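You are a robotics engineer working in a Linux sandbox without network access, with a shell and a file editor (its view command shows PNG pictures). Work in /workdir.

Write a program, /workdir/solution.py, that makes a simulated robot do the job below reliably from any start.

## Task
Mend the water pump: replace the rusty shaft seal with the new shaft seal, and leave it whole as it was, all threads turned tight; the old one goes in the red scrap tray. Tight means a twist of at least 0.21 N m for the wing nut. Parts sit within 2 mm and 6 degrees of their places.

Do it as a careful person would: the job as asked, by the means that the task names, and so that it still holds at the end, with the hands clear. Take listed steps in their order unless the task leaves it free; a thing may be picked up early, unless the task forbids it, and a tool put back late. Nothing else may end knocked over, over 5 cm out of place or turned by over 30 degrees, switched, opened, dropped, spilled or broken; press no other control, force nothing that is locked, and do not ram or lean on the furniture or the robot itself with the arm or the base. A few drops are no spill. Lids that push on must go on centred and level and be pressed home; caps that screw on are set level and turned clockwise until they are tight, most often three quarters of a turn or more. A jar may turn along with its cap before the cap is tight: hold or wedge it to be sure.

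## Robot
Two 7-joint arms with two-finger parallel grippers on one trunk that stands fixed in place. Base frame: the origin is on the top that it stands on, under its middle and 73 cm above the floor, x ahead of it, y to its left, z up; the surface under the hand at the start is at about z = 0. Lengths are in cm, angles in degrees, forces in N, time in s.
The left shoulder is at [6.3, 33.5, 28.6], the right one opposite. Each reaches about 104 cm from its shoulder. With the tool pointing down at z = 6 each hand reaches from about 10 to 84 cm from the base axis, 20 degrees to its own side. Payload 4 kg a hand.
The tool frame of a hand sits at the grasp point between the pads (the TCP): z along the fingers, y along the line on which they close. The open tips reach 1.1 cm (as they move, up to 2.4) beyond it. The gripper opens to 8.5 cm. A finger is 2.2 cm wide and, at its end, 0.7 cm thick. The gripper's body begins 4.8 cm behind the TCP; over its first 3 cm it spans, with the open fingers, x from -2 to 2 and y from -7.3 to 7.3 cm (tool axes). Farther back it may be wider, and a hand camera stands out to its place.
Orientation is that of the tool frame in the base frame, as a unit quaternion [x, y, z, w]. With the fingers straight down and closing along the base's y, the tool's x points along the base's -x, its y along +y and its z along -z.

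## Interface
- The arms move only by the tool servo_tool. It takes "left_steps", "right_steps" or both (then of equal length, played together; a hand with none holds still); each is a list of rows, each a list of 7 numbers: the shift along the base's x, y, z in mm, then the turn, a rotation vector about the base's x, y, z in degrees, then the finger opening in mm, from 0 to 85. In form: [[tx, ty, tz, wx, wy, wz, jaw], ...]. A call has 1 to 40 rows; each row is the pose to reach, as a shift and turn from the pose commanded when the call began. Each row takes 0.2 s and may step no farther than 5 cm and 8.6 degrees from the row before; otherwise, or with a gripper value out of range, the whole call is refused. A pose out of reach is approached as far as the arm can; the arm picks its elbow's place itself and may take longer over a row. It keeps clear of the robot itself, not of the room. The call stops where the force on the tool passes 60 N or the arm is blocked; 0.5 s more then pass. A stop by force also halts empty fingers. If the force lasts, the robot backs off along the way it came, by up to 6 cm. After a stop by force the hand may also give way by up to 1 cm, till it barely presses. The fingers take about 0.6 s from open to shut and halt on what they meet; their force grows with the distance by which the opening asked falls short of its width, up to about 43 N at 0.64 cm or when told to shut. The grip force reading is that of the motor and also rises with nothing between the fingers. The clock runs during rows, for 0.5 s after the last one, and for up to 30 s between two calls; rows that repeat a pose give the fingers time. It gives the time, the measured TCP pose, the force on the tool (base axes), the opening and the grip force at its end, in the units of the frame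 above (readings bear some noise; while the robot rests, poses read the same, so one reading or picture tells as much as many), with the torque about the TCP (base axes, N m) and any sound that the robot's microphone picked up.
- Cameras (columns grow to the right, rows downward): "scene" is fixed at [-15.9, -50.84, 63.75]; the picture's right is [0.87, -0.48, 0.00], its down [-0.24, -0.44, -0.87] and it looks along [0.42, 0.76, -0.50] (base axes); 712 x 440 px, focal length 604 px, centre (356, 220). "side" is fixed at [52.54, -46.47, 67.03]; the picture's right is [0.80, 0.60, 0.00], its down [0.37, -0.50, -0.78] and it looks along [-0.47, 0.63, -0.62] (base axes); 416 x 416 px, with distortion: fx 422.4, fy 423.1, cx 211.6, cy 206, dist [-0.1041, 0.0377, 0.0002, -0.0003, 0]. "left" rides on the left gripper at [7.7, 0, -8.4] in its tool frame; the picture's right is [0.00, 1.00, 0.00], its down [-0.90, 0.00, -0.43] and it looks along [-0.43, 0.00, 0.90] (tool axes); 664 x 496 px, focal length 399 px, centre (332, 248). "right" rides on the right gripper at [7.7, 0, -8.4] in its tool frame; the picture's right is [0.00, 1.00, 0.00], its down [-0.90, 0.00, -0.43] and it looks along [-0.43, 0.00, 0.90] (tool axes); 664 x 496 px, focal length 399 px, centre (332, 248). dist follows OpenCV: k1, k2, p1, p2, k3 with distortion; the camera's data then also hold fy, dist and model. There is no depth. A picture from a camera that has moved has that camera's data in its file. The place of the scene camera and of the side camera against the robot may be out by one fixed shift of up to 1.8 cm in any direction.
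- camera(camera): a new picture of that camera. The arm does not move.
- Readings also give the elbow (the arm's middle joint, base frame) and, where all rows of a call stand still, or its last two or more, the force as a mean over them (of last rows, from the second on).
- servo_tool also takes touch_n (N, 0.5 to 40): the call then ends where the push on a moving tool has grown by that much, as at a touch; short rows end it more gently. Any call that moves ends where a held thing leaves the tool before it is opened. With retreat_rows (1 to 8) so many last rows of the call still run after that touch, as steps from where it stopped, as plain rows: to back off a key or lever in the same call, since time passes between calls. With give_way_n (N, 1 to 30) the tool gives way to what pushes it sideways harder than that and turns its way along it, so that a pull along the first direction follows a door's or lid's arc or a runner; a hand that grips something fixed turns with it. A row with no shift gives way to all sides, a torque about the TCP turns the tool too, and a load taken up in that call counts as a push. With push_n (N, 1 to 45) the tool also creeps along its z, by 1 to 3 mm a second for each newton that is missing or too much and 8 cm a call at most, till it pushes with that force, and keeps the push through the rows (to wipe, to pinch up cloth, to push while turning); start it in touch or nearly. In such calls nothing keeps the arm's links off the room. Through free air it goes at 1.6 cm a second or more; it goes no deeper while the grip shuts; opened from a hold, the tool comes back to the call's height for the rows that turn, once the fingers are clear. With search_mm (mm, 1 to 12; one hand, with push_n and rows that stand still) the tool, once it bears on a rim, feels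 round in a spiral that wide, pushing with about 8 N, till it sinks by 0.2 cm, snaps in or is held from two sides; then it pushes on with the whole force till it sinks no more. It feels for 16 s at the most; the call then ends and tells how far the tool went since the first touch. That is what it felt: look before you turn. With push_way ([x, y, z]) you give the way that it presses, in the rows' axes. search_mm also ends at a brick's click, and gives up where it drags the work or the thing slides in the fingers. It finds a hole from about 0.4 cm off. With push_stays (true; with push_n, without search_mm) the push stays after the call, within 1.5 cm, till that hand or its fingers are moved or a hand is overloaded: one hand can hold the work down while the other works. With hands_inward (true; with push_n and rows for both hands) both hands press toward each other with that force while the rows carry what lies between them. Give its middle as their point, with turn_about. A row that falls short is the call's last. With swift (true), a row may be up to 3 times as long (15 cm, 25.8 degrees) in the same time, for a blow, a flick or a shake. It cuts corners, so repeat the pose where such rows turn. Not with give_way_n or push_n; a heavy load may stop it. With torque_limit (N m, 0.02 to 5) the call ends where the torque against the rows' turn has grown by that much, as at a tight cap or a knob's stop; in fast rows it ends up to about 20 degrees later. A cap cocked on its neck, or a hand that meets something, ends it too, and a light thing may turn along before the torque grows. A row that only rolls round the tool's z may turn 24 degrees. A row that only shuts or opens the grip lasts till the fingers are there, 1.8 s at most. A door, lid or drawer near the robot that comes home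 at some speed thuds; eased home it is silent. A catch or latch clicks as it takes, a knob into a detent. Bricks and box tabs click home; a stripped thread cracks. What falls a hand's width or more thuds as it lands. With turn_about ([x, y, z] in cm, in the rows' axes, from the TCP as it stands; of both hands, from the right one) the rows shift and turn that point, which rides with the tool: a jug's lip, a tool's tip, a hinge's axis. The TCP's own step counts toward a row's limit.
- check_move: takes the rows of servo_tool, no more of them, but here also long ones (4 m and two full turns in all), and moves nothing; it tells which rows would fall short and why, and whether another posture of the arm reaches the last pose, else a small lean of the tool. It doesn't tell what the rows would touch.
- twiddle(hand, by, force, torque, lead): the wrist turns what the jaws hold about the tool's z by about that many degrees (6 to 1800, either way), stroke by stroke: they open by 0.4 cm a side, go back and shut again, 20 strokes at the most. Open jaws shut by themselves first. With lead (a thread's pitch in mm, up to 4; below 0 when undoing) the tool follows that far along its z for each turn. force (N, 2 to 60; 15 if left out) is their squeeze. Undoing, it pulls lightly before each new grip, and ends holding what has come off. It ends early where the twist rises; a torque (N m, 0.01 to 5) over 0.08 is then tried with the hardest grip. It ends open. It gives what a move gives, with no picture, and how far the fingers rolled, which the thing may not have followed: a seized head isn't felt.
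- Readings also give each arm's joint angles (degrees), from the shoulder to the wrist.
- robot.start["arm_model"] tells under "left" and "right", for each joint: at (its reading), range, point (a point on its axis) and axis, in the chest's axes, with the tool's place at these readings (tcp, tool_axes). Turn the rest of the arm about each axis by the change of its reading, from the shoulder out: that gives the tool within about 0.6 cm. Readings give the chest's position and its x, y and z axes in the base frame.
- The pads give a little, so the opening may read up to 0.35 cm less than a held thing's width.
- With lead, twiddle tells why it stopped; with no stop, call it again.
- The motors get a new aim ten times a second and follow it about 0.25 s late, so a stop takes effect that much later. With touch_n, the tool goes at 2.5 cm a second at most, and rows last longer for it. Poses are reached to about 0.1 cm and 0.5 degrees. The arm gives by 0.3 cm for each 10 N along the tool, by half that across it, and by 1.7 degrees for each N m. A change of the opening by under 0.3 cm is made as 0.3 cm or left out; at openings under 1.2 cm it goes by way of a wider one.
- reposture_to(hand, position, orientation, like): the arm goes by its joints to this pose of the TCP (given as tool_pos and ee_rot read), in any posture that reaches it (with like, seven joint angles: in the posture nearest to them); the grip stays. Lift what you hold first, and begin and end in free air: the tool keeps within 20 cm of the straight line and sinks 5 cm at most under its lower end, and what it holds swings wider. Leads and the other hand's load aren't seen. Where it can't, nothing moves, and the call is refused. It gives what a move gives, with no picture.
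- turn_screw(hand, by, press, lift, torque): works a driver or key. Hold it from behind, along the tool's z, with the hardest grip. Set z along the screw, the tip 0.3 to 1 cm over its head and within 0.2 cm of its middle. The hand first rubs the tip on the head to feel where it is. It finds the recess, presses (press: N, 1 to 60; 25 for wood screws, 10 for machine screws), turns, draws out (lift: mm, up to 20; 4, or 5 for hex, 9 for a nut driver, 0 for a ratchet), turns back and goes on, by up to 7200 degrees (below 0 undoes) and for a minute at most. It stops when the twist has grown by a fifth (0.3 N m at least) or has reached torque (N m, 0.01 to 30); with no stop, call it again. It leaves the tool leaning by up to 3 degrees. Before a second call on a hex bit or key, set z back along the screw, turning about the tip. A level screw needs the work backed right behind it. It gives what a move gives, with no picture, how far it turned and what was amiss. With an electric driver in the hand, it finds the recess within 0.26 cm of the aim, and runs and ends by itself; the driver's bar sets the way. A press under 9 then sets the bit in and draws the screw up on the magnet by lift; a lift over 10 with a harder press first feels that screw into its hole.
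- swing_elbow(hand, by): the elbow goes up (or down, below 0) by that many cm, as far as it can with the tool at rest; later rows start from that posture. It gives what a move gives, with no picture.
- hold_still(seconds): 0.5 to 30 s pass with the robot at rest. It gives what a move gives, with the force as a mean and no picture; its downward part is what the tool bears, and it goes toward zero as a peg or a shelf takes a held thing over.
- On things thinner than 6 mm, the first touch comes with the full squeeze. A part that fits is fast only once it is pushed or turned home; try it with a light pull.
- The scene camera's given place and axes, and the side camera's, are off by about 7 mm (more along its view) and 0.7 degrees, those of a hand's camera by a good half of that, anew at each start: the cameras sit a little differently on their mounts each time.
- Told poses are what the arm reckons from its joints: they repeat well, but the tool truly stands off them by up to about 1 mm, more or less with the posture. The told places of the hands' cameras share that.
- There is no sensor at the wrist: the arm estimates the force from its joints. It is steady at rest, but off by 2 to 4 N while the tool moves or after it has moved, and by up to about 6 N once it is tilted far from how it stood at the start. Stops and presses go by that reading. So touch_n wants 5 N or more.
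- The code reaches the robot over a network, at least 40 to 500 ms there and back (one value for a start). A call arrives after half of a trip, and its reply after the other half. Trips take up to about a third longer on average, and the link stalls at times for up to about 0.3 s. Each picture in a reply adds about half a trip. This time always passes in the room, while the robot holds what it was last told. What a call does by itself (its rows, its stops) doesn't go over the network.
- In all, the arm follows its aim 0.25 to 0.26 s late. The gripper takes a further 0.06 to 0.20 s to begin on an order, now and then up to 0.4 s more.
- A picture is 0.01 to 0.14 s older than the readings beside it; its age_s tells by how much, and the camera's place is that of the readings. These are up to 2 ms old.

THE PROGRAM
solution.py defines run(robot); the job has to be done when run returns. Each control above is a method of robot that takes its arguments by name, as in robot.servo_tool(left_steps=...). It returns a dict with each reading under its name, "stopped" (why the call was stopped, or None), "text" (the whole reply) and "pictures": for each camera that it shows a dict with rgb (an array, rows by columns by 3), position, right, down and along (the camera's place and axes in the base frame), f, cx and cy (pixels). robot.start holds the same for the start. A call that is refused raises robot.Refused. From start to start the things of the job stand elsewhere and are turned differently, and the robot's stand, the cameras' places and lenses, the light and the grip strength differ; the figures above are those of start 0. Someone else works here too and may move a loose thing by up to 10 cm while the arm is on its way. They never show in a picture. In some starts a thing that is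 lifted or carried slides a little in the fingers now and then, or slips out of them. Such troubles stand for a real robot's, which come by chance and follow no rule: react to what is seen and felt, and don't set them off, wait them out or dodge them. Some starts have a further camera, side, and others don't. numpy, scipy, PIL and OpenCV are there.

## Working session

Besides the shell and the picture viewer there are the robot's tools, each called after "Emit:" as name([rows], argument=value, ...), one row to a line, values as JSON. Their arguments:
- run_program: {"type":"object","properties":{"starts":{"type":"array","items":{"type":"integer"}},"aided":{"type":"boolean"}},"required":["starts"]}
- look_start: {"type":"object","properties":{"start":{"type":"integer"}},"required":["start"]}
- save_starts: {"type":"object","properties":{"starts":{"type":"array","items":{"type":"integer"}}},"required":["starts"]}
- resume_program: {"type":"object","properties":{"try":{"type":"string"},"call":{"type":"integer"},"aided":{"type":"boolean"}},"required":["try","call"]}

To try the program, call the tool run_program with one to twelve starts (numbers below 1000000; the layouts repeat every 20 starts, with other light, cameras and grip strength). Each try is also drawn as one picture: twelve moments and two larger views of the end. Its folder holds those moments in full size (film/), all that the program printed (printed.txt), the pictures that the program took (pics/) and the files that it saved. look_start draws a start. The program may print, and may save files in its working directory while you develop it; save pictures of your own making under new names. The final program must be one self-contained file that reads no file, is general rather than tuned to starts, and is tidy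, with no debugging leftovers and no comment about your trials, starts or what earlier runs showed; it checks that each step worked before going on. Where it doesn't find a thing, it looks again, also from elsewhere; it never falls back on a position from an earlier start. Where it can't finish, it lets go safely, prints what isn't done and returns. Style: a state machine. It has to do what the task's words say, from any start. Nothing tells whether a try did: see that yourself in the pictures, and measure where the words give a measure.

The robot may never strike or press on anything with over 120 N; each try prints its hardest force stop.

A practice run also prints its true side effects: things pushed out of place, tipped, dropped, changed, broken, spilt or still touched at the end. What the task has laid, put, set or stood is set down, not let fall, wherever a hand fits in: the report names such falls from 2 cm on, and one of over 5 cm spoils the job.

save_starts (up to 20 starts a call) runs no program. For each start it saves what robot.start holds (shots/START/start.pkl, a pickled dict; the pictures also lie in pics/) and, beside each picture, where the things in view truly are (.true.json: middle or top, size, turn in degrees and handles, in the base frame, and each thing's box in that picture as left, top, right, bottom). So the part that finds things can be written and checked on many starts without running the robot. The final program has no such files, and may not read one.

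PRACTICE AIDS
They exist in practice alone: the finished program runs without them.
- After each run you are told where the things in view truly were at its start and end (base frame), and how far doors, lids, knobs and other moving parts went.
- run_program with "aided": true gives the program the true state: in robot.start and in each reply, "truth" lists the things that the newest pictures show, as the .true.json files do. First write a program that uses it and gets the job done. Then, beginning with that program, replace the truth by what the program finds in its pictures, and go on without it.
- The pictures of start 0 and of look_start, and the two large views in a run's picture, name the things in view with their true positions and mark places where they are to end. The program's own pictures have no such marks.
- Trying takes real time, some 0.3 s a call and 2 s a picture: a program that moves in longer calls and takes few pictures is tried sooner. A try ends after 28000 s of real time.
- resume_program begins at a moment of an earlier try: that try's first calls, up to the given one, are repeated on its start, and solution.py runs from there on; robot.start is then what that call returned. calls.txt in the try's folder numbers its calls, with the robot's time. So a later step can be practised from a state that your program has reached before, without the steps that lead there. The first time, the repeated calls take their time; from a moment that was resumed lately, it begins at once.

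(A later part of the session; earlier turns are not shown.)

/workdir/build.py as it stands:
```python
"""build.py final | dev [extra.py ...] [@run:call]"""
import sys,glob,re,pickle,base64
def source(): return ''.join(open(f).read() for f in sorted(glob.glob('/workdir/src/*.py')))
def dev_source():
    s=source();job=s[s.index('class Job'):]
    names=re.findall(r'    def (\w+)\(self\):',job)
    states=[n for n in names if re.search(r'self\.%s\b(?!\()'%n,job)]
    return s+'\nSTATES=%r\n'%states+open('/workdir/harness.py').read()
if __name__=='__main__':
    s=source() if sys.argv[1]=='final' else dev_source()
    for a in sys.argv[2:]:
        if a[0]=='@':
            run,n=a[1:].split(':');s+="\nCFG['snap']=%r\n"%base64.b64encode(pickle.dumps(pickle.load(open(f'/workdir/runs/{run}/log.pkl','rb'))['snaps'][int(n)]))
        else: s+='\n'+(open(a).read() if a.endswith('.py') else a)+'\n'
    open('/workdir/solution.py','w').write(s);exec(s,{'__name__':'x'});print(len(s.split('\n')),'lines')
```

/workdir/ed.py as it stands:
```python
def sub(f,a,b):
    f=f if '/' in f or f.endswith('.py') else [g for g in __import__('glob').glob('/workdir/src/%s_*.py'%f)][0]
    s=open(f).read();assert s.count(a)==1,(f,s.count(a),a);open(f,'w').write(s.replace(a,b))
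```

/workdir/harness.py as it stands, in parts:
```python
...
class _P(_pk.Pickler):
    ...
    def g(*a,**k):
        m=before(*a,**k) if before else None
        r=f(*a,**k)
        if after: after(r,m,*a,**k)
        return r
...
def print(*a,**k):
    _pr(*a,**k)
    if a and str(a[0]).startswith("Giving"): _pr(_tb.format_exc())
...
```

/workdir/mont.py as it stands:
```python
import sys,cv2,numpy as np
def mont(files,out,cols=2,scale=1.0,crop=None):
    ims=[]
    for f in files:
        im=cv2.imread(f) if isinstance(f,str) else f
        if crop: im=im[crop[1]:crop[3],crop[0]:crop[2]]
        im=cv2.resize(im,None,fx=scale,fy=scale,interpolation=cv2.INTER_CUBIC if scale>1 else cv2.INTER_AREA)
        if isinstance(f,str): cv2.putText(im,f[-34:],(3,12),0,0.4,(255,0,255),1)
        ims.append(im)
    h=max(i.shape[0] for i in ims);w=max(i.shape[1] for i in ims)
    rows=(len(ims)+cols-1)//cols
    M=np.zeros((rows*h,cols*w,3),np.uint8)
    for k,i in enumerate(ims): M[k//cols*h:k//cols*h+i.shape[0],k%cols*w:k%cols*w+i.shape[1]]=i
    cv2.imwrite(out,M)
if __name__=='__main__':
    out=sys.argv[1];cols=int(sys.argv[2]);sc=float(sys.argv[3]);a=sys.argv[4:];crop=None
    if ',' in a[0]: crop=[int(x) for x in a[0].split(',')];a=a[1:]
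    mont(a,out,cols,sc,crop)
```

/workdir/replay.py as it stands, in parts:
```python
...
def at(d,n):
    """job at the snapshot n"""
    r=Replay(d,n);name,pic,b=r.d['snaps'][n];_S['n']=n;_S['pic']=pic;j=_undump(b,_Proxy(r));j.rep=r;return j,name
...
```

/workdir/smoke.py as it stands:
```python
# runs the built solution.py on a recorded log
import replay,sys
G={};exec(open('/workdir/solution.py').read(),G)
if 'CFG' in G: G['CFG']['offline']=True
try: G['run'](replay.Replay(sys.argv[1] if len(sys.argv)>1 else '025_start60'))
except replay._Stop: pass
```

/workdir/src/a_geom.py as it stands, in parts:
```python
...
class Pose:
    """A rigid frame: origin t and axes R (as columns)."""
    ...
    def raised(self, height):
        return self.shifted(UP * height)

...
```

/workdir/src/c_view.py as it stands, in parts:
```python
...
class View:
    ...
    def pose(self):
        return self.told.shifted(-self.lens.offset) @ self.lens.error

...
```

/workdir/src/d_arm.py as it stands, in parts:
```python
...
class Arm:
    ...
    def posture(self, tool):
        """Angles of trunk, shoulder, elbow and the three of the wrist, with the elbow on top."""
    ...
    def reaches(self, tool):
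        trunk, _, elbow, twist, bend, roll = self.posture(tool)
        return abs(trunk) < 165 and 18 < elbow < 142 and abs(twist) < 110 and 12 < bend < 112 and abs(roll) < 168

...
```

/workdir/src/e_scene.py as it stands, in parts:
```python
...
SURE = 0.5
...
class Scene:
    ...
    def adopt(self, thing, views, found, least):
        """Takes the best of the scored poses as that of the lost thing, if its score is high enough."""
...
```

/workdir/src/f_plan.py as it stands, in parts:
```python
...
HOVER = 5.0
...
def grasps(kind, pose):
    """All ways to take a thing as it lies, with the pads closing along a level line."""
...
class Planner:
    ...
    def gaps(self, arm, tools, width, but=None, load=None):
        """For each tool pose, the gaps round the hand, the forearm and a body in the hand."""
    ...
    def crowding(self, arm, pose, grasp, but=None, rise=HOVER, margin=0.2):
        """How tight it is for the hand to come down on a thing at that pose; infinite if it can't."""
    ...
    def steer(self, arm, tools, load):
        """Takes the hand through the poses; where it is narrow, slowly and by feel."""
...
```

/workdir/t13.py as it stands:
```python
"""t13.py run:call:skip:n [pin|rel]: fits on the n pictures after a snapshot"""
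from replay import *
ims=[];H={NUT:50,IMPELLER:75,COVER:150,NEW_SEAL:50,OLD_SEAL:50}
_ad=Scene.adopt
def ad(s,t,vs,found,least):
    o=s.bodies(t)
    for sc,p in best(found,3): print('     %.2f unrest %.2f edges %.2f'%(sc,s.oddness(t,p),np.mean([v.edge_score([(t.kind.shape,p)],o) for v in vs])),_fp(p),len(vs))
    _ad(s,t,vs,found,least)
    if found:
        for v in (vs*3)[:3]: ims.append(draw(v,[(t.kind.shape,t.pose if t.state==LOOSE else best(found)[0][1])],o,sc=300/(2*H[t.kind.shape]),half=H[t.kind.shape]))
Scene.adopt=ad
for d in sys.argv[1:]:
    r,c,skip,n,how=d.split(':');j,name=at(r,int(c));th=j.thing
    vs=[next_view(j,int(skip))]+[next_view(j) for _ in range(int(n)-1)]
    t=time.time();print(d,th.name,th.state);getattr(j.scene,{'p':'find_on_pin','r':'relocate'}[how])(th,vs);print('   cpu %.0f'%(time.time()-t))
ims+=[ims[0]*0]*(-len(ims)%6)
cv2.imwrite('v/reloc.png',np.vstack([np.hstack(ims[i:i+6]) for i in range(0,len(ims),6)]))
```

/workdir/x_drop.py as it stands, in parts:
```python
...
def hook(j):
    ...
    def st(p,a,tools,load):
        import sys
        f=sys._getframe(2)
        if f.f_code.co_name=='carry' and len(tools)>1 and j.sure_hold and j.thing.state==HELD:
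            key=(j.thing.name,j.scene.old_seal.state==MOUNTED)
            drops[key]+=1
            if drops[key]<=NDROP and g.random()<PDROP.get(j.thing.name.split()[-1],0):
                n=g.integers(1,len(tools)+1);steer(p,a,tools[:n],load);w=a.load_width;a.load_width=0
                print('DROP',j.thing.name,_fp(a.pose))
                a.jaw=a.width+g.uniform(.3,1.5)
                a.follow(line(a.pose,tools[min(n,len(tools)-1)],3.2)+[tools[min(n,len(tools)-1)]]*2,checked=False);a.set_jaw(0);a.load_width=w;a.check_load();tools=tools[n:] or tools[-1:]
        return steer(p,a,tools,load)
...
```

```bash
cd /workdir; pkill -f t32.py; cat > /tmp/e4.py <<'EOF'
from ed import sub
sub('e','+ 0.12 * (pose.lean > 150)','+ 0.12 * (pose.lean > 130)')
sub('e','if score > least and edges > least - 0.1:','if score > least and edges > SURE - 0.13:')
sub('e','self.adopt(thing, views, found, SURE + 0.08)','self.adopt(thing, views, [(score, pose) for score, pose in found if pose.lean < 90], SURE + 0.08)')
sub('c','for yaw in range(0, kind.period or 1, 10)]','for yaw in range(0, kind.period or 1, 6)]')
EOF
PYTHONPATH=. python3 /tmp/e4.py; timeout 400 python3 t13.py 027_start19:160:2:3:r 028_start30:443:0:3:p 028_start13:268:0:3:r
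```

```text
027_start19:160:2:3:r cover fallen
     0.83 unrest 0.12 edges 0.83 (22.08 6.42 5.94 y28.3 l152.6) 3
     0.83 unrest 0.12 edges 0.83 (22.07 6.42 5.94 y28.3 l152.6) 3
     0.77 unrest 0.12 edges 0.78 (22.08 6.42 5.95 y-151.7 l152.5) 3
   pic26 relocate cover loose (22.08 6.42 5.94 y28.3 l152.6) s0.83 err [-0.03  0.1  -0.13] ty28 tl152
   cpu 33
028_start30:443:0:3:p impeller fallen
     0.71 unrest 0.00 edges 0.48 (28.96 -6.93 12.13 y0.9 l0.3) 3
     0.71 unrest 0.00 edges 0.48 (28.96 -6.93 12.13 y0.9 l0.3) 3
     0.71 unrest 0.00 edges 0.48 (28.96 -6.93 12.13 y60.7 l0.2) 3
   pic90 relocate impeller loose (28.96 -6.93 12.13 y0.9 l0.3) s0.71 err [-0.05  0.07 -0.12] ty1 tl0
   cpu 21
028_start13:268:0:3:r cover fallen
     0.83 unrest 0.02 edges 0.84 (35.11 0.48 0.00 y32.1 l0.1) 3
     0.83 unrest 0.02 edges 0.84 (35.11 0.48 0.00 y32.1 l0.1) 3
     0.75 unrest 0.00 edges 0.80 (35.11 0.48 0.01 y-147.9 l0.1) 3
   pic44 relocate cover loose (35.11 0.48 0.00 y32.1 l0.0) s0.82 err [-0.11  0.04  0.  ] ty32 tl0
   cpu 40
```

```bash
cd /workdir; python3 - <<'EOF'
s=open('x_drop.py').read()
s=s.replace("n=g.integers(1,len(tools)+1);steer(p,a,tools[:n],load)","n=g.choice([1,len(tools),g.integers(1,len(tools)+1)],p=[.25,.2,.55]);tools=[a.pose]*2+tools if n==1 else tools;steer(p,a,tools[:n],load)")
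open('x_drop.py','w').write(s)
EOF
python3 build.py dev x_drop.py 'SEED=4' 'PDROP=dict(nut=.4,cover=.5,impeller=.5,seal=.4)'
```

```text
1983 lines
```

Emit:
run_program(starts=[0,2,3,5,6,7,10,12,14,15,17,19], aided=true)

```text
start 0: the program ran to its end; ended at 2981 s after 1117 calls; force stops 0; side effects: none; picture: runs/030_start0/film.png
truly, at the start (base frame, cm): new shaft seal middle [28.1, 5.7, 0.8], turned -69.0 degrees; brass impeller middle [24.0, -7.0, 13.2], turned -90.0 degrees; pump cover middle [22.8, -7.0, 13.4], turned -90.0 degrees; wing nut middle [24.0, -1.4, 15.0], turned -90.0 degrees; wing nut middle [24.0, -12.6, 15.0], turned -90.0 degrees; red scrap tray top [23.8, 16.3, 0.4], turned 98.0 degrees; leaflet middle [42.8, 6.3, 13.3], turned -91.0 degrees; red scrap tray middle [23.8, 16.3, 1.5], turned 98.0 degrees
truly, at the end (base frame, cm): new shaft seal middle [24.0, -7.0, 11.5], turned -40.0 degrees; brass impeller middle [24.0, -7.0, 13.2], turned -91.0 degrees; pump cover middle [22.8, -7.0, 13.4], turned -90.0 degrees; wing nut middle [24.0, -1.4, 15.7], turned 113.0 degrees; wing nut middle [24.0, -12.6, 15.7], turned 111.0 degrees; rusty shaft seal middle [23.0, 16.3, 1.6], turned 121.0 degrees; red scrap tray top [23.8, 16.3, 0.4], turned 98.0 degrees; leaflet middle [42.8, 6.5, 13.3], turned -91.0 degrees; red scrap tray middle [23.8, 16.3, 1.5], turned 98.0 degrees
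  pic217 inspect second wing nut (23.99 -1.37 14.62 y21.4 l0.0) s0.69 err [-0.    0.03 -0.13] ty-157 tl0
[choose] #1115 t2973 cpu986 left second wing nut pump (24.01 -1.37 22.33 y23.4 l180.0) w4.52
[choose] #1115 t2973 cpu986 left second wing nut pump (24.01 -1.37 22.33 y23.4 l180.0) w4.52
[withdraw] #1115 t2973 cpu986 left second wing nut pump (24.01 -1.37 22.33 y23.4 l180.0) w4.52
[report] #1117 t2981 cpu986 left second wing nut pump (24.01 -1.37 30.00 y23.4 l180.0) w4.52
The pump is mended.

start 2: the program ran to its end; ended at 1683 s after 675 calls; force stops 0; side effects: none; picture: runs/030_start2/film.png
truly, at the start (base frame, cm): new shaft seal middle [12.9, -2.7, 0.8], turned 51.0 degrees; brass impeller middle [29.0, -12.0, 13.2], turned -90.0 degrees; pump cover middle [27.8, -12.0, 13.4], turned -90.0 degrees; wing nut middle [29.0, -6.4, 15.0], turned -90.0 degrees; wing nut middle [29.0, -17.6, 15.0], turned -90.0 degrees; red scrap tray top [32.6, 18.6, 0.4], turned -82.0 degrees; red scrap tray middle [32.6, 18.6, 1.5], turned -82.0 degrees; leaflet middle [54.3, -14.1, 13.3], turned -88.0 degrees
truly, at the end (base frame, cm): new shaft seal middle [29.0, -12.0, 11.5], turned -105.0 degrees; brass impeller middle [29.0, -12.0, 13.2], turned -30.0 degrees; pump cover middle [27.8, -12.0, 13.4], turned -90.0 degrees; wing nut middle [29.0, -6.4, 15.7], turned 119.0 degrees; wing nut middle [29.0, -17.6, 15.7], turned 112.0 degrees; rusty shaft seal middle [32.1, 18.5, 1.2], turned 175.0 degrees; red scrap tray top [32.6, 18.6, 0.4], turned -82.0 degrees; leaflet middle [54.3, -14.1, 13.3], turned -88.0 degrees; red scrap tray middle [32.6, 18.6, 1.5], turned -82.0 degrees

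   pic131 inspect second wing nut (28.94 -6.31 14.66 y-151.3 l0.0) s0.65 err [-0.06  0.09 -0.09] ty-151 tl0
[choose] #673 t1675 cpu437 left second wing nut pump (28.92 -6.34 22.33 y29.3 l179.9) w4.51
[choose] #673 t1675 cpu437 left second wing nut pump (28.92 -6.34 22.33 y29.3 l179.9) w4.51
[withdraw] #673 t1675 cpu437 left second wing nut pump (28.92 -6.34 22.33 y29.3 l179.9) w4.51
[report] #675 t1683 cpu437 left second wing nut pump (28.92 -6.34 30.00 y29.3 l179.9) w4.51
The pump is mended.

start 3: the program ran to its end; ended at 1199 s after 378 calls; force stops 0; side effects: none; picture: runs/030_start3/film.png
truly, at the start (base frame, cm): new shaft seal middle [23.5, -17.7, 0.8], turned 120.0 degrees; brass impeller middle [29.0, -2.0, 13.2], turned -90.0 degrees; pump cover middle [27.8, -2.0, 13.4], turned -90.0 degrees; wing nut middle [29.0, 3.6, 15.0], turned -90.0 degrees; wing nut middle [29.0, -7.6, 15.0], turned -90.0 degrees; red scrap tray top [23.9, 20.6, 0.4], turned -81.0 degrees; leaflet middle [56.3, -1.5, 13.3], turned -78.0 degrees
truly, at the end (base frame, cm): new shaft seal middle [29.0, -2.0, 11.5], turned -114.0 degrees; pump cover middle [27.8, -2.0, 13.4], turned -90.0 degrees; wing nut middle [20.6, 1.3, 1.0], turned -89.0 degrees; wing nut middle [27.3, -8.8, 1.5], turned 129.0 degrees; rusty shaft seal middle [24.2, 18.0, 1.2], turned -171.0 degrees; red scrap tray top [23.9, 20.6, 0.4], turned -81.0 degrees; leaflet middle [56.5, -1.4, 13.3], turned -79.0 degrees; red scrap tray middle [23.9, 20.6, 1.5], turned -81.0 degrees
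e first wing nut to the bench

[give_up] #376 t1164 cpu670 left first wing nut bench (29.67 -12.53 24.14 y120.1 l179.7) w4.25
[let_go] #376 t1164 cpu670 left first wing nut bench (29.67 -12.53 24.14 y120.1 l179.7) w4.25
[withdraw] #377 t1195 cpu670 left first wing nut bench (29.67 -12.53 24.14 y120.1 l179.7) w6.83
[report] #378 t1199 cpu670 left first wing nut bench (29.67 -12.53 30.00 y120.1 l179.7) w6.83
Not done: the first wing nut is not on the pump; the second wing nut is not on the pump.

start 5: the program ran to its end; ended at 1270 s after 455 calls; force stops 0; side effects: none; picture: runs/030_start5/film.png
truly, at the start (base frame, cm): new shaft seal middle [29.1, -1.1, 0.8], turned 105.0 degrees; pump cover middle [22.8, -12.0, 13.4], turned -90.0 degrees; wing nut middle [24.0, -6.4, 15.0], turned -90.0 degrees; wing nut middle [24.0, -17.6, 15.0], turned -90.0 degrees; red scrap tray top [18.0, 16.9, 0.4], turned -92.0 degrees; leaflet middle [49.3, -1.2, 13.3], turned -81.0 degrees
truly, at the end (base frame, cm): new shaft seal middle [24.0, -12.0, 11.5], turned 93.0 degrees; brass impeller middle [24.0, -12.0, 13.2], turned -90.0 degrees; pump cover middle [22.8, -12.0, 13.4], turned -90.0 degrees; wing nut middle [24.0, -6.4, 15.7], turned -71.0 degrees; wing nut middle [24.0, -17.6, 15.7], turned -72.0 degrees; rusty shaft seal middle [17.8, 17.0, 1.2], turned 32.0 degrees; red scrap tray top [17.9, 17.1, 0.4], turned -92.0 degrees; leaflet middle [49.3, -1.2, 13.3], turned -81.0 degrees; red scrap tray middle [17.9, 17.1, 1.5], turned -92.0 degrees
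ic78 inspect second wing nut (24.01 -6.50 14.72 y-162.4 l0.0) s0.75 err [ 0.   -0.1  -0.03] ty19 tl0
[choose] #453 t1261 cpu367 left second wing nut pump (23.99 -6.46 22.34 y-160.7 l180.0) w4.52
[choose] #453 t1261 cpu367 left second wing nut pump (23.99 -6.46 22.34 y-160.7 l180.0) w4.52
[withdraw] #453 t1261 cpu367 left second wing nut pump (23.99 -6.46 22.34 y-160.7 l180.0) w4.52
[report] #455 t1270 cpu367 left second wing nut pump (23.99 -6.46 30.00 y-160.7 l180.0) w4.52
The pump is mended.

start 6: the program ran to its end; ended at 1169 s after 449 calls; force stops 0; side effects: none; picture: runs/030_start6/film.png
truly, at the start (base frame, cm): new shaft seal middle [14.9, -25.6, 0.8], turned 119.0 degrees; pump cover middle [17.8, -17.0, 13.4], turned -90.0 degrees; wing nut middle [19.0, -11.4, 15.0], turned -90.0 degrees; wing nut middle [19.0, -22.6, 15.0], turned -90.0 degrees; red scrap tray top [16.7, 3.0, 0.4], turned 17.0 degrees; leaflet middle [42.1, -19.8, 13.3], turned -72.0 degrees
truly, at the end (base frame, cm): new shaft seal middle [19.0, -17.0, 11.5], turned 68.0 degrees; brass impeller middle [19.0, -17.0, 13.2], turned -90.0 degrees; pump cover middle [17.8, -17.0, 13.4], turned -90.0 degrees; wing nut middle [19.0, -11.4, 15.7], turned 102.0 degrees; wing nut middle [19.0, -22.6, 15.7], turned 102.0 degrees; rusty shaft seal middle [16.7, 3.0, 1.2], turned -79.0 degrees; red scrap tray top [16.7, 3.0, 0.4], turned 17.0 degrees; red scrap tray middle [16.7, 3.0, 1.5], turned 17.0 degrees; leaflet middle [46.3, -17.7, 13.3], turned -83.0 degrees
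  pic78 inspect second wing nut (19.02 -11.44 14.68 y12.6 l0.0) s0.72 err [ 0.03 -0.04 -0.07] ty-168 tl0
[choose] #447 t1162 cpu407 left second wing nut pump (19.02 -11.46 22.38 y11.9 l179.8) w4.52
[choose] #447 t1162 cpu407 left second wing nut pump (19.02 -11.46 22.38 y11.9 l179.8) w4.52
[withdraw] #447 t1162 cpu407 left second wing nut pump (19.02 -11.46 22.38 y11.9 l179.8) w4.52
[report] #449 t1169 cpu407 left second wing nut pump (19.02 -11.46 30.00 y11.9 l179.8) w4.52
The pump is mended.

start 7: the program ran to its end; ended at 1306 s after 505 calls; force stops 0; side effects: pu seal old was dropped, not set down; picture: runs/030_start7/film.png
truly, at the start (base frame, cm): new shaft seal middle [4.0, -16.1, 0.8], turned 170.0 degrees; pump cover middle [17.8, -17.0, 13.4], turned -90.0 degrees; wing nut middle [19.0, -11.4, 15.0], turned -90.0 degrees; wing nut middle [19.0, -22.6, 15.0], turned -90.0 degrees; red scrap tray top [14.3, 13.0, 0.4], turned -112.0 degrees; leaflet middle [45.6, -19.4, 13.3], turned -78.0 degrees
truly, at the end (base frame, cm): new shaft seal middle [19.0, -17.0, 11.5], turned -43.0 degrees; brass impeller middle [19.0, -17.0, 13.2], turned -150.0 degrees; pump cover middle [17.8, -17.0, 13.4], turned -90.0 degrees; wing nut middle [19.0, -11.4, 15.7], turned 102.0 degrees; wing nut middle [19.0, -22.6, 15.7], turned 100.0 degrees; rusty shaft seal middle [13.8, 10.2, 1.2], turned -165.0 degrees; red scrap tray top [14.3, 13.0, 0.4], turned -112.0 degrees; leaflet middle [45.7, -19.3, 13.3], turned -79.0 degrees; red scrap tray middle [14.3, 13.0, 1.5], turned -112.0 degrees
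inspect second wing nut (19.08 -11.41 14.77 y13.4 l0.0) s0.75 err [ 0.08 -0.01  0.02] ty-168 tl0
[choose] #503 t1298 cpu458 left second wing nut pump (18.99 -11.41 22.33 y-167.7 l180.0) w4.52
[choose] #503 t1298 cpu459 left second wing nut pump (18.99 -11.41 22.33 y-167.7 l180.0) w4.52
[withdraw] #503 t1298 cpu459 left second wing nut pump (18.99 -11.41 22.33 y-167.7 l180.0) w4.52
[report] #505 t1306 cpu459 left second wing nut pump (18.99 -11.41 30.00 y-167.7 l180.0) w4.52
The pump is mended.

start 10: the program ran to its end; ended at 1022 s after 398 calls; force stops 0; side effects: none; picture: runs/030_start10/film.png
truly, at the start (base frame, cm): new shaft seal middle [33.6, 7.5, 0.8], turned 98.0 degrees; brass impeller middle [29.0, -7.0, 13.2], turned -90.0 degrees; pump cover middle [27.8, -7.0, 13.4], turned -90.0 degrees; wing nut middle [29.0, -1.4, 15.0], turned -90.0 degrees; wing nut middle [29.0, -12.6, 15.0], turned -90.0 degrees; red scrap tray top [14.0, 12.6, 0.4], turned 93.0 degrees; leaflet middle [51.9, 7.0, 13.3], turned -85.0 degrees
truly, at the end (base frame, cm): brass impeller middle [29.0, -7.0, 13.2], turned -90.0 degrees; pump cover middle [27.8, -7.0, 13.4], turned -90.0 degrees; wing nut middle [29.0, -1.4, 15.7], turned 120.0 degrees; wing nut middle [29.0, -12.6, 15.7], turned 116.0 degrees; rusty shaft seal middle [14.5, 12.7, 1.6], turned -99.0 degrees; red scrap tray top [14.0, 12.6, 0.4], turned 93.0 degrees; leaflet middle [51.9, 7.0, 13.3], turned -85.0 degrees; red scrap tray middle [14.0, 12.6, 1.5], turned 93.0 degrees
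.8]
   pic71 inspect second wing nut (29.05 -1.41 14.65 y30.2 l0.0) s0.68 err [ 0.05 -0.01 -0.1 ] ty-150 tl0
[choose] #396 t1014 cpu356 left second wing nut pump (28.94 -1.50 22.29 y31.1 l179.9) w4.51
[choose] #396 t1014 cpu356 left second wing nut pump (28.94 -1.50 22.29 y31.1 l179.9) w4.51
[withdraw] #396 t1014 cpu356 left second wing nut pump (28.94 -1.50 22.29 y31.1 l179.9) w4.51
[report] #398 t1022 cpu356 left second wing nut pump (28.94 -1.50 30.00 y31.1 l179.9) w4.51
The pump is mended.

start 12: the program ran to its end; ended at 1170 s after 428 calls; force stops 0; side effects: none; picture: runs/030_start12/film.png
truly, at the start (base frame, cm): new shaft seal middle [33.1, -28.4, 0.8], turned -3.0 degrees; pump cover middle [22.8, -17.0, 13.4], turned -90.0 degrees; wing nut middle [24.0, -11.4, 15.0], turned -90.0 degrees; wing nut middle [24.0, -22.6, 15.0], turned -90.0 degrees; red scrap tray top [23.8, 4.1, 0.4], turned -169.0 degrees; leaflet middle [51.8, -24.6, 13.3], turned -101.0 degrees
truly, at the end (base frame, cm): new shaft seal middle [24.0, -17.0, 11.5], turned 11.0 degrees; brass impeller middle [24.0, -17.0, 13.2], turned -150.0 degrees; pump cover middle [22.8, -17.0, 13.4], turned -90.0 degrees; wing nut middle [24.0, -11.4, 15.7], turned -72.0 degrees; wing nut middle [24.0, -22.6, 15.7], turned 103.0 degrees; rusty shaft seal middle [23.8, 4.0, 1.2], turned -70.0 degrees; red scrap tray top [23.8, 4.1, 0.4], turned -169.0 degrees; red scrap tray middle [23.8, 4.1, 1.5], turned -169.0 degrees; leaflet middle [51.8, -24.6, 13.3], turned -101.0 degrees
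3 inspect second wing nut (23.99 -11.45 14.70 y17.6 l0.0) s0.75 err [-0.   -0.05 -0.05] ty18 tl0
[choose] #426 t1161 cpu364 left second wing nut pump (24.03 -11.46 22.31 y-161.7 l180.0) w4.52
[choose] #426 t1161 cpu364 left second wing nut pump (24.03 -11.46 22.31 y-161.7 l180.0) w4.52
[withdraw] #426 t1161 cpu364 left second wing nut pump (24.03 -11.46 22.31 y-161.7 l180.0) w4.52
[report] #428 t1170 cpu364 left second wing nut pump (24.03 -11.46 30.00 y-161.7 l180.0) w4.52
The pump is mended.

start 14: the program ran to its end; ended at 1505 s after 505 calls; force stops 0; side effects: none; picture: runs/030_start14/film.png
truly, at the start (base frame, cm): new shaft seal middle [31.7, 8.0, 0.8], turned -150.0 degrees; pump cover middle [22.8, -7.0, 13.4], turned -90.0 degrees; wing nut middle [24.0, -1.4, 15.0], turned -90.0 degrees; wing nut middle [24.0, -12.6, 15.0], turned -90.0 degrees; red scrap tray top [35.2, 21.8, 0.4], turned -52.0 degrees; leaflet middle [46.2, -14.7, 13.3], turned -92.0 degrees; red scrap tray middle [35.2, 21.8, 1.5], turned -52.0 degrees
truly, at the end (base frame, cm): new shaft seal middle [24.0, -7.0, 11.5], turned 161.0 degrees; brass impeller middle [24.0, -7.0, 13.2], turned -30.0 degrees; pump cover middle [22.8, -7.0, 13.4], turned -90.0 degrees; wing nut middle [24.0, -1.4, 15.7], turned 114.0 degrees; wing nut middle [24.0, -12.6, 15.7], turned 107.0 degrees; rusty shaft seal middle [35.2, 21.8, 1.2], turned -50.0 degrees; red scrap tray top [35.2, 21.8, 0.4], turned -52.0 degrees; leaflet middle [46.2, -14.7, 13.3], turned -92.0 degrees; red scrap tray middle [35.2, 21.8, 1.5], turned -52.0 degrees
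.0]
   pic95 inspect second wing nut (23.99 -1.26 14.67 y23.2 l0.0) s0.63 err [-0.01  0.14 -0.08] ty-156 tl0
[choose] #503 t1496 cpu481 left second wing nut pump (24.01 -1.27 22.39 y23.9 l179.8) w4.51
[choose] #503 t1496 cpu481 left second wing nut pump (24.01 -1.27 22.39 y23.9 l179.8) w4.51
[withdraw] #503 t1496 cpu481 left second wing nut pump (24.01 -1.27 22.39 y23.9 l179.8) w4.51
[report] #505 t1505 cpu481 left second wing nut pump (24.01 -1.27 30.00 y23.9 l179.8) w4.51
The pump is mended.

start 15: the program ran to its end; ended at 1183 s after 426 calls; force stops 0; side effects: none; picture: runs/030_start15/film.png
truly, at the start (base frame, cm): new shaft seal middle [29.5, -29.5, 0.8], turned -38.0 degrees; brass impeller middle [29.0, -17.0, 13.2], turned -90.0 degrees; pump cover middle [27.8, -17.0, 13.4], turned -90.0 degrees; wing nut middle [29.0, -11.4, 15.0], turned -90.0 degrees; wing nut middle [29.0, -22.6, 15.0], turned -90.0 degrees; red scrap tray top [23.3, 8.6, 0.4], turned -69.0 degrees; leaflet middle [53.8, -7.4, 13.3], turned -97.0 degrees
truly, at the end (base frame, cm): new shaft seal middle [29.0, -17.0, 11.5], turned -35.0 degrees; brass impeller middle [29.0, -17.0, 13.2], turned -90.0 degrees; pump cover middle [27.8, -17.1, 13.4], turned -90.0 degrees; wing nut middle [29.0, -11.4, 15.7], turned -67.0 degrees; wing nut middle [29.0, -22.6, 15.7], turned 110.0 degrees; rusty shaft seal middle [23.2, 8.6, 1.2], turned -70.0 degrees; red scrap tray top [23.3, 8.6, 0.4], turned -69.0 degrees; leaflet middle [53.8, -7.4, 13.3], turned -97.0 degrees; red scrap tray middle [23.3, 8.6, 1.5], turned -69.0 degrees

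   pic74 inspect second wing nut (28.98 -11.36 14.71 y23.1 l0.0) s0.68 err [-0.01  0.05 -0.04] ty23 tl0
[choose] #424 t1174 cpu300 left second wing nut pump (29.03 -11.38 22.32 y23.2 l179.9) w4.51
[choose] #424 t1174 cpu300 left second wing nut pump (29.03 -11.38 22.32 y23.2 l179.9) w4.51
[withdraw] #424 t1174 cpu300 left second wing nut pump (29.03 -11.38 22.32 y23.2 l179.9) w4.51
[report] #426 t1183 cpu300 left second wing nut pump (29.03 -11.38 30.00 y23.2 l179.9) w4.51
The pump is mended.

start 17: the program ran to its end; ended at 991 s after 389 calls; force stops 0; side effects: none; picture: runs/030_start17/film.png
truly, at the start (base frame, cm): new shaft seal middle [14.3, -14.8, 0.8], turned -79.0 degrees; brass impeller middle [29.0, -12.0, 13.2], turned -90.0 degrees; pump cover middle [27.8, -12.0, 13.4], turned -90.0 degrees; wing nut middle [29.0, -6.4, 15.0], turned -90.0 degrees; wing nut middle [29.0, -17.6, 15.0], turned -90.0 degrees; red scrap tray top [24.7, 9.4, 0.4], turned 128.0 degrees; leaflet middle [57.4, 0.8, 13.3], turned -90.0 degrees
truly, at the end (base frame, cm): new shaft seal middle [29.0, -12.0, 11.5], turned -72.0 degrees; brass impeller middle [29.0, -12.0, 13.2], turned 30.0 degrees; pump cover middle [27.8, -12.0, 13.4], turned -90.0 degrees; wing nut middle [29.0, -6.4, 15.7], turned 114.0 degrees; wing nut middle [29.0, -17.6, 15.7], turned 112.0 degrees; rusty shaft seal middle [24.7, 9.3, 1.2], turned -84.0 degrees; red scrap tray top [24.7, 9.4, 0.4], turned 128.0 degrees; red scrap tray middle [24.7, 9.4, 1.5], turned 128.0 degrees; leaflet middle [57.4, 0.8, 13.3], turned -90.0 degrees
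   pic63 inspect second wing nut (29.02 -6.34 14.71 y24.1 l0.0) s0.76 err [ 0.03  0.06 -0.04] ty-156 tl0
[choose] #387 t983 cpu278 left second wing nut pump (29.00 -6.37 22.33 y-155.3 l179.8) w4.52
[choose] #387 t983 cpu278 left second wing nut pump (29.00 -6.37 22.33 y-155.3 l179.8) w4.52
[withdraw] #387 t983 cpu278 left second wing nut pump (29.00 -6.37 22.33 y-155.3 l179.8) w4.52
[report] #389 t991 cpu278 left second wing nut pump (29.00 -6.37 30.00 y-155.3 l179.8) w4.52
The pump is mended.

start 19: the program ran to its end; ended at 1246 s after 459 calls; force stops 0; side effects: none; picture: runs/030_start19/film.png
truly, at the start (base frame, cm): new shaft seal middle [6.0, -16.3, 0.8], turned 164.0 degrees; pump cover middle [17.8, -12.0, 13.4], turned -90.0 degrees; wing nut middle [19.0, -6.4, 15.0], turned -90.0 degrees; wing nut middle [19.0, -17.6, 15.0], turned -90.0 degrees; red scrap tray top [24.1, 17.9, 0.4], turned -52.0 degrees; leaflet middle [46.1, -5.8, 13.3], turned -96.0 degrees
truly, at the end (base frame, cm): new shaft seal middle [19.0, -12.0, 11.5], turned -153.0 degrees; brass impeller middle [19.0, -12.0, 13.2], turned -90.0 degrees; pump cover middle [17.8, -12.0, 13.4], turned -90.0 degrees; wing nut middle [19.0, -17.6, 15.7], turned 101.0 degrees; wing nut middle [19.0, -6.4, 15.7], turned 108.0 degrees; rusty shaft seal middle [24.0, 17.6, 1.2], turned -170.0 degrees; red scrap tray top [24.1, 17.8, 0.4], turned -52.0 degrees; leaflet middle [46.1, -5.8, 13.3], turned -96.0 degrees; red scrap tray middle [24.1, 17.8, 1.5], turned -52.0 degrees
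.2]
   pic77 inspect second wing nut (18.99 -6.45 14.68 y17.8 l0.0) s0.72 err [-0.01 -0.05 -0.07] ty-162 tl0
[choose] #457 t1237 cpu266 left second wing nut pump (18.95 -6.49 22.40 y17.9 l179.8) w4.52
[choose] #457 t1237 cpu266 left second wing nut pump (18.95 -6.49 22.40 y17.9 l179.8) w4.52
[withdraw] #457 t1237 cpu266 left second wing nut pump (18.95 -6.49 22.40 y17.9 l179.8) w4.52
[report] #459 t1246 cpu267 left second wing nut pump (18.95 -6.49 30.00 y17.9 l179.8) w4.52
The pump is mended.
```

```bash
cd /workdir; python3 build.py final; cat runs/030_*/printed.txt | grep -c '^DROP'; python3 drops.py 030_start0 030_start3 030_start7 030_start10 030_start6| cut -c1-1500
```

```text
1864 lines
51
030_start0 
  DROP second nut (26,-5,21) S#127 @(27,-7,14.9 l94 s0.71) aT#140(l bench t45 w3.2) hF(l102/90) cw3.04 hT(l27/15) D(t32) S#156 @(24,-22,0.0 l0 s0.75)  => next
  DROP cover (15,-13,24) S#183 @(6,-16,5.5 l139 s0.85) a!approach: there is no free way Rw3.40 a!approach: there is no free way Rw3.80 a!approach: there is no free way Rw3.80 a!approach: there is no free way Rw3.36 a!approach: there is no free way Rw3.36 a!approach: there is no free way Rw3.36 aT#258(l bench t5 w2.1) hF(l156/155) cw1.67 cw1.67 S#268 @(-7,-17,5.5 l139 s0.82) aT#287(l bench t45 w2.4) hF(l143/136) cw2.24 hT(l36/30) D(t65) S#302 @(36,48,0.0 l0 s0.82)  => next
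  DROP rusty seal (24,-7,20) S#351 !scan: there is no free way Rw8.51 !scan: there is no free way Rw8.51 S#431 @(-14,34,1.1 l90 s0.78) aT#484(l tray t25 w1.7) hF(l110/92) cw1.52 hT(l81/65) D(t27) S#504 @(22,16,1.6 l90 s0.78)  => next
  DROP new seal (26,-2,22) S#529 no no no no !scan: there is no free way Rw8.47 S#634 no no @(33,35,1.2 l91 s0.66) aaT#757(l bench t25 w1.6) hU(l91/90) cw1.52 hF(l45/52) D(t39) S#774 @(43,-22,1.2 l90 s0.70) aT#795(l bench t10 w1.5) hU(l90/90) cw1.52 hF(l45/45) D(t45) S#810 @(13,-2,1.1 l90 s0.73) aT#826(l bench t5 w2.6) hF(l91/90) cw2.68 hF(l45/44) D(t51) S#842 @(16,-21,-0.0 l0 s0.87) aT#857(l pump t0 w2.5) cw2.49 hT(l0/1) M  => next
  DROP first nut (32,-21,11) S#943 @(35,-21,1.9 l180 s0.76) aT#957(l open t25 w3.2) !miss first  S#963 @(36,-18,0.7 l90 s0.73) aT#980(l bench t45 w3.2) hF(l90/90) cw3.04 S#990 @(37,-19,0.7 l89 s0.76) aT#1004(l bench t40 w3.2) S#1012 @(34,-16,0.8 l93 s0.74) aT#1026(l open t30 w2.7) hF(l111/92) cw1.01 hT(l72/61) D(t32) S#1041 @(15,-22,0.7 l92 s0.75) aT#1056(l bench t45 w3.2) hF(l90/90) cw3.04 hT(l18/18) D(t29) S#1070 @(24,-22,0.0 l0 s0.75) aT#1083(l pump t0 w3.2) cw3.15 hT(l0/0) M  => next
030_start3 
  DROP second nut (22,1,20) S#127 @(21,1,-0.0 l0 s0.72)  => next
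  DROP cover (29,-2,25) S#155 @(29,-2,10.3 l0 s0.82) aT#168(l bench t0 w3.4) hF(l0/0) cw3.13 hT(l0/0) D(t0) S#182 @(9,-16,-0.0 l0 s0.83)  => next
  DROP impeller (32,2,22) S#266 @(40,13,0.0 l0 s0.72) aT#285(l pump t0 w2.2) cw2.18 hT(l0/0) M  => next
  DROP first nut (30,-9,22) S#334 @(28,-8,1.6 l97 s0.72) a!approach: there is no free way Rw4.25 a!approach: there is no free way Rw4.25 a!approach: there is no free way Rw4.25 a!approach: there is no free way Rw4.25 a!approach: there is no free way Rw4.25 a!approach: there is no free way Rw4.25 a!approach: there is no free way Rw4.25 a!approach: there is no free way Rw4.25 a!approach: there is no free way Rw4.25 a!approach: there is no free way Rw4.25 Giving up: could not bring the first nut to the bench.
030_start6 
  DROP impeller (19,-17,20) S#162 @(19,-17,12.2 l0 s0.73) aT#175(l bench t0 w2.3) hF(l1/0) cw2.21 hT(l0/1) D(t0) S#190 @(3,-14,-0.0 l0 s0.73)  => next
  DROP rusty seal (19,-17,19) S#216 @(19,-17,10.6 l1 s0.83) aT#229(l tray t0 w2.5) hF(l2/0) cw2.55 hT(l0/1) D(t2) S#242 @(17,3,0.4 l0 s0.82)  => next
  DROP new seal (29,15,20) S#274 @(28,14,-0.0 l0 s0.91 ERR0.1 tl180) aT#285(l pump t0 w2.6) cw2.52 hT(l0/180) M  => next
  DROP cover (34,-4,41) S#342 @(29,11,5.5 l139 s0.80) aT#364(l bench t55 w2.4) hF(l139/137) cw2.24 hF(l31/39) D(t60) S#382 @(34,14,-0.0 l0 s0.81) aT#395(l pump t0 w3.4) cw3.41 hT(l0/0) M  => next
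030_start7 
  DROP first nut (22,-2,20) S#73 @(22,-2,0.0 l0 s0.75)  => next
  DROP second nut (23,-5,18) S#136 @(23,-4,-0.0 l0 s0.73)  => next
  DROP impeller (36,-7,32) S#179 @(25,-11,2.6 l178 s0.89) aaT#211(l open t40 w5.8) hF(l176/179) cw5.72 hT(l99/97) D(t43) S#227 @(49,10,1.9 l179 s0.88) aT#242(l bench t50 w5.8) hF(l180/180) cw5.68 S#259 @(44,28,-0.0 l0 s0.73)  => next
  DROP rusty seal (14,9,21) S#288 @(14,10,0.4 l0 s0.78)  => next
  DROP new seal (19,-17,19) S#316 @(19,-17,13.2 l2 s0.79) aT#329(l bench t0 w2.5) hF(l8/8) cw2.44 hT(l0/0) D(t8) S#342 @(4,-13,-0.0 l0 s0.88) aT#358(l pump t0 w2.7) cw2.48 hT(l0/0) M  => next
  DROP impeller (44,28,6) S#388 @(44,28,-0.0 l0 s0.71) aT#400(l pump t0 w2.2) cw2.04 hT(l1/0) M  => next
030_start10 
  DROP first nut (29,-14,20) S#71 @(42,-13,1.8 l180 s0.73) aT#88(l open t60 w2.0) hF(l174/180) cw1.41 hT(l81/83) D(t38) S#104 @(24,-22,-0.0 l0 s0.73)  => next
  DROP impeller (34,-23,20) S#200 @(34,-23,-0.0 l0 s0.71)  => next
  DROP rusty seal (17,5,17) S#227 @(13,2,1.2 l90 s0.84) aT#243(l tray t40 w2.5) hF(l89/90) cw2.68 hT(l99/80) D(t28) S#254 @(14,13,1.6 l90 s0.70)  => next
  DROP cover (29,-7,24) S#311 @(29,-7,10.4 l0 s0.81) aT#323(l bench t0 w3.4) hF(l0/0) cw3.12 hT(l0/0) D(t0) S#337 @(9,-16,-0.0 l0 s0.83) aT#349(l pump t0 w3.4) cw3.41 hT(l0/0) M  => next
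```

```bash
cd /workdir; grep -A200 'search\] #334' runs/030_start3/printed.txt | grep -v '\[choose\|\[scan\|^$' | cut -c1-150 | head -24; cat > t34.py <<'EOF'
from replay import *
for d in sys.argv[1:]:
    j,name=at(d.split(':')[0],int(d.split(':')[1]));p=j.planner;th=j.thing;print(name,_fp(th.pose),_fp(j.scene.leaflet))
    for arm in j.arms:
        G=[g for g in grasps(th.kind,th.pose) if np.isfinite(p.crowding(arm,th.pose,g))]
        print(arm.side,len(G))
        for g in sorted(G,key=lambda g:g.awkwardness)[:60:4]:
            t=(th.pose@g).raised(HOVER)
            print('  %.0f'%g.awkwardness,_fp(t),arm.posture(t).round(),[('%.1f'%p.gaps(arm,[t.raised(h)],g.opening).min() if arm.reaches(t.raised(h)) else 'x') for h in (0,3,7,12,17,23,30)],[('%.1f'%p.gaps(arm,[t@Pose((0,0,-h))],g.opening).min() if arm.reaches(t@Pose((0,0,-h))) else 'x') for h in (3,6,10)])
EOF
timeout 500 python3 t34.py 030_start3:346
```

```text
[search] #334 t878 cpu312 left first wing nut bench (29.42 -8.48 22.82 y32.8 l179.9) w1.29
   pic57 relocate first wing nut loose (28.13 -8.21 1.62 y38.3 l97.4) s0.72 err [0.06 0.05 0.  ] ty-141 tl90
[plan] #346 t901 cpu337 left first wing nut bench (29.68 -12.54 19.15 y120.0 l180.0) w8.53
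[approach] #346 t901 cpu356 left first wing nut open (29.68 -12.54 19.15 y120.0 l180.0) w8.53
approach: there is no free way
[recover] #347 t933 cpu356 left first wing nut open (29.68 -12.54 19.15 y120.0 l180.0) w4.25
[plan] #349 t934 cpu357 left first wing nut bench (29.68 -12.52 24.15 y120.1 l179.7) w4.25
[approach] #349 t934 cpu376 left first wing nut open (29.68 -12.52 24.15 y120.1 l179.7) w4.25
approach: there is no free way
[recover] #350 t956 cpu377 left first wing nut open (29.68 -12.52 24.15 y120.1 l179.7) w4.25
[plan] #352 t957 cpu377 left first wing nut bench (29.67 -12.53 24.14 y120.1 l179.7) w4.25
[make_room] #352 t957 cpu410 left first wing nut open (29.67 -12.53 24.14 y120.1 l179.7) w4.25
[plan] #352 t957 cpu410 left first wing nut bench (29.67 -12.53 24.14 y120.1 l179.7) w4.25
[approach] #352 t957 cpu428 left first wing nut open (29.67 -12.53 24.14 y120.1 l179.7) w4.25
approach: there is no free way
[recover] #353 t988 cpu428 left first wing nut open (29.67 -12.53 24.14 y120.1 l179.7) w4.25
[plan] #355 t989 cpu429 left first wing nut bench (29.67 -12.53 24.14 y120.1 l179.7) w4.25
[approach] #355 t989 cpu445 left first wing nut open (29.67 -12.53 24.14 y120.1 l179.7) w4.25
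approach: there is no free way
[recover] #356 t1007 cpu446 left first wing nut open (29.67 -12.53 24.14 y120.1 l179.7) w4.25
[plan] #358 t1008 cpu446 left first wing nut bench (29.67 -12.53 24.14 y120.1 l179.7) w4.25
[make_room] #358 t1008 cpu478 left first wing nut open (29.67 -12.53 24.14 y120.1 l179.7) w4.25
[plan] #358 t1008 cpu478 left first wing nut bench (29.67 -12.53 24.14 y120.1 l179.7) w4.25
[approach] #358 t1008 cpu496 left first wing nut open (29.67 -12.53 24.14 y120.1 l179.7) w4.25
choose (28.13 -8.21 1.62 y38.3 l97.4) (47.32 -3.57 0.00 y12.8 l0.0)
left 2
  117 (27.50 -9.54 8.89 y80.2 l130.0) [-75.  71.  44.  20. 111.  24.] ['0.2', 'x', 'x', 'x', 'x', 'x', 'x'] ['x', 'x', 'x']
right 0
```

```bash
cd /workdir; python3 build.py final; awk 'length>120' solution.py; python3 -m pyflakes solution.py 2>&1 | head; timeout 500 python3 smoke.py 026_start62 | tail -1; cp -r src old/src_031; cp solution.py old/final_031.py
```

```text
1864 lines
python3.13: No module named pyflakes
The pump is mended.
```

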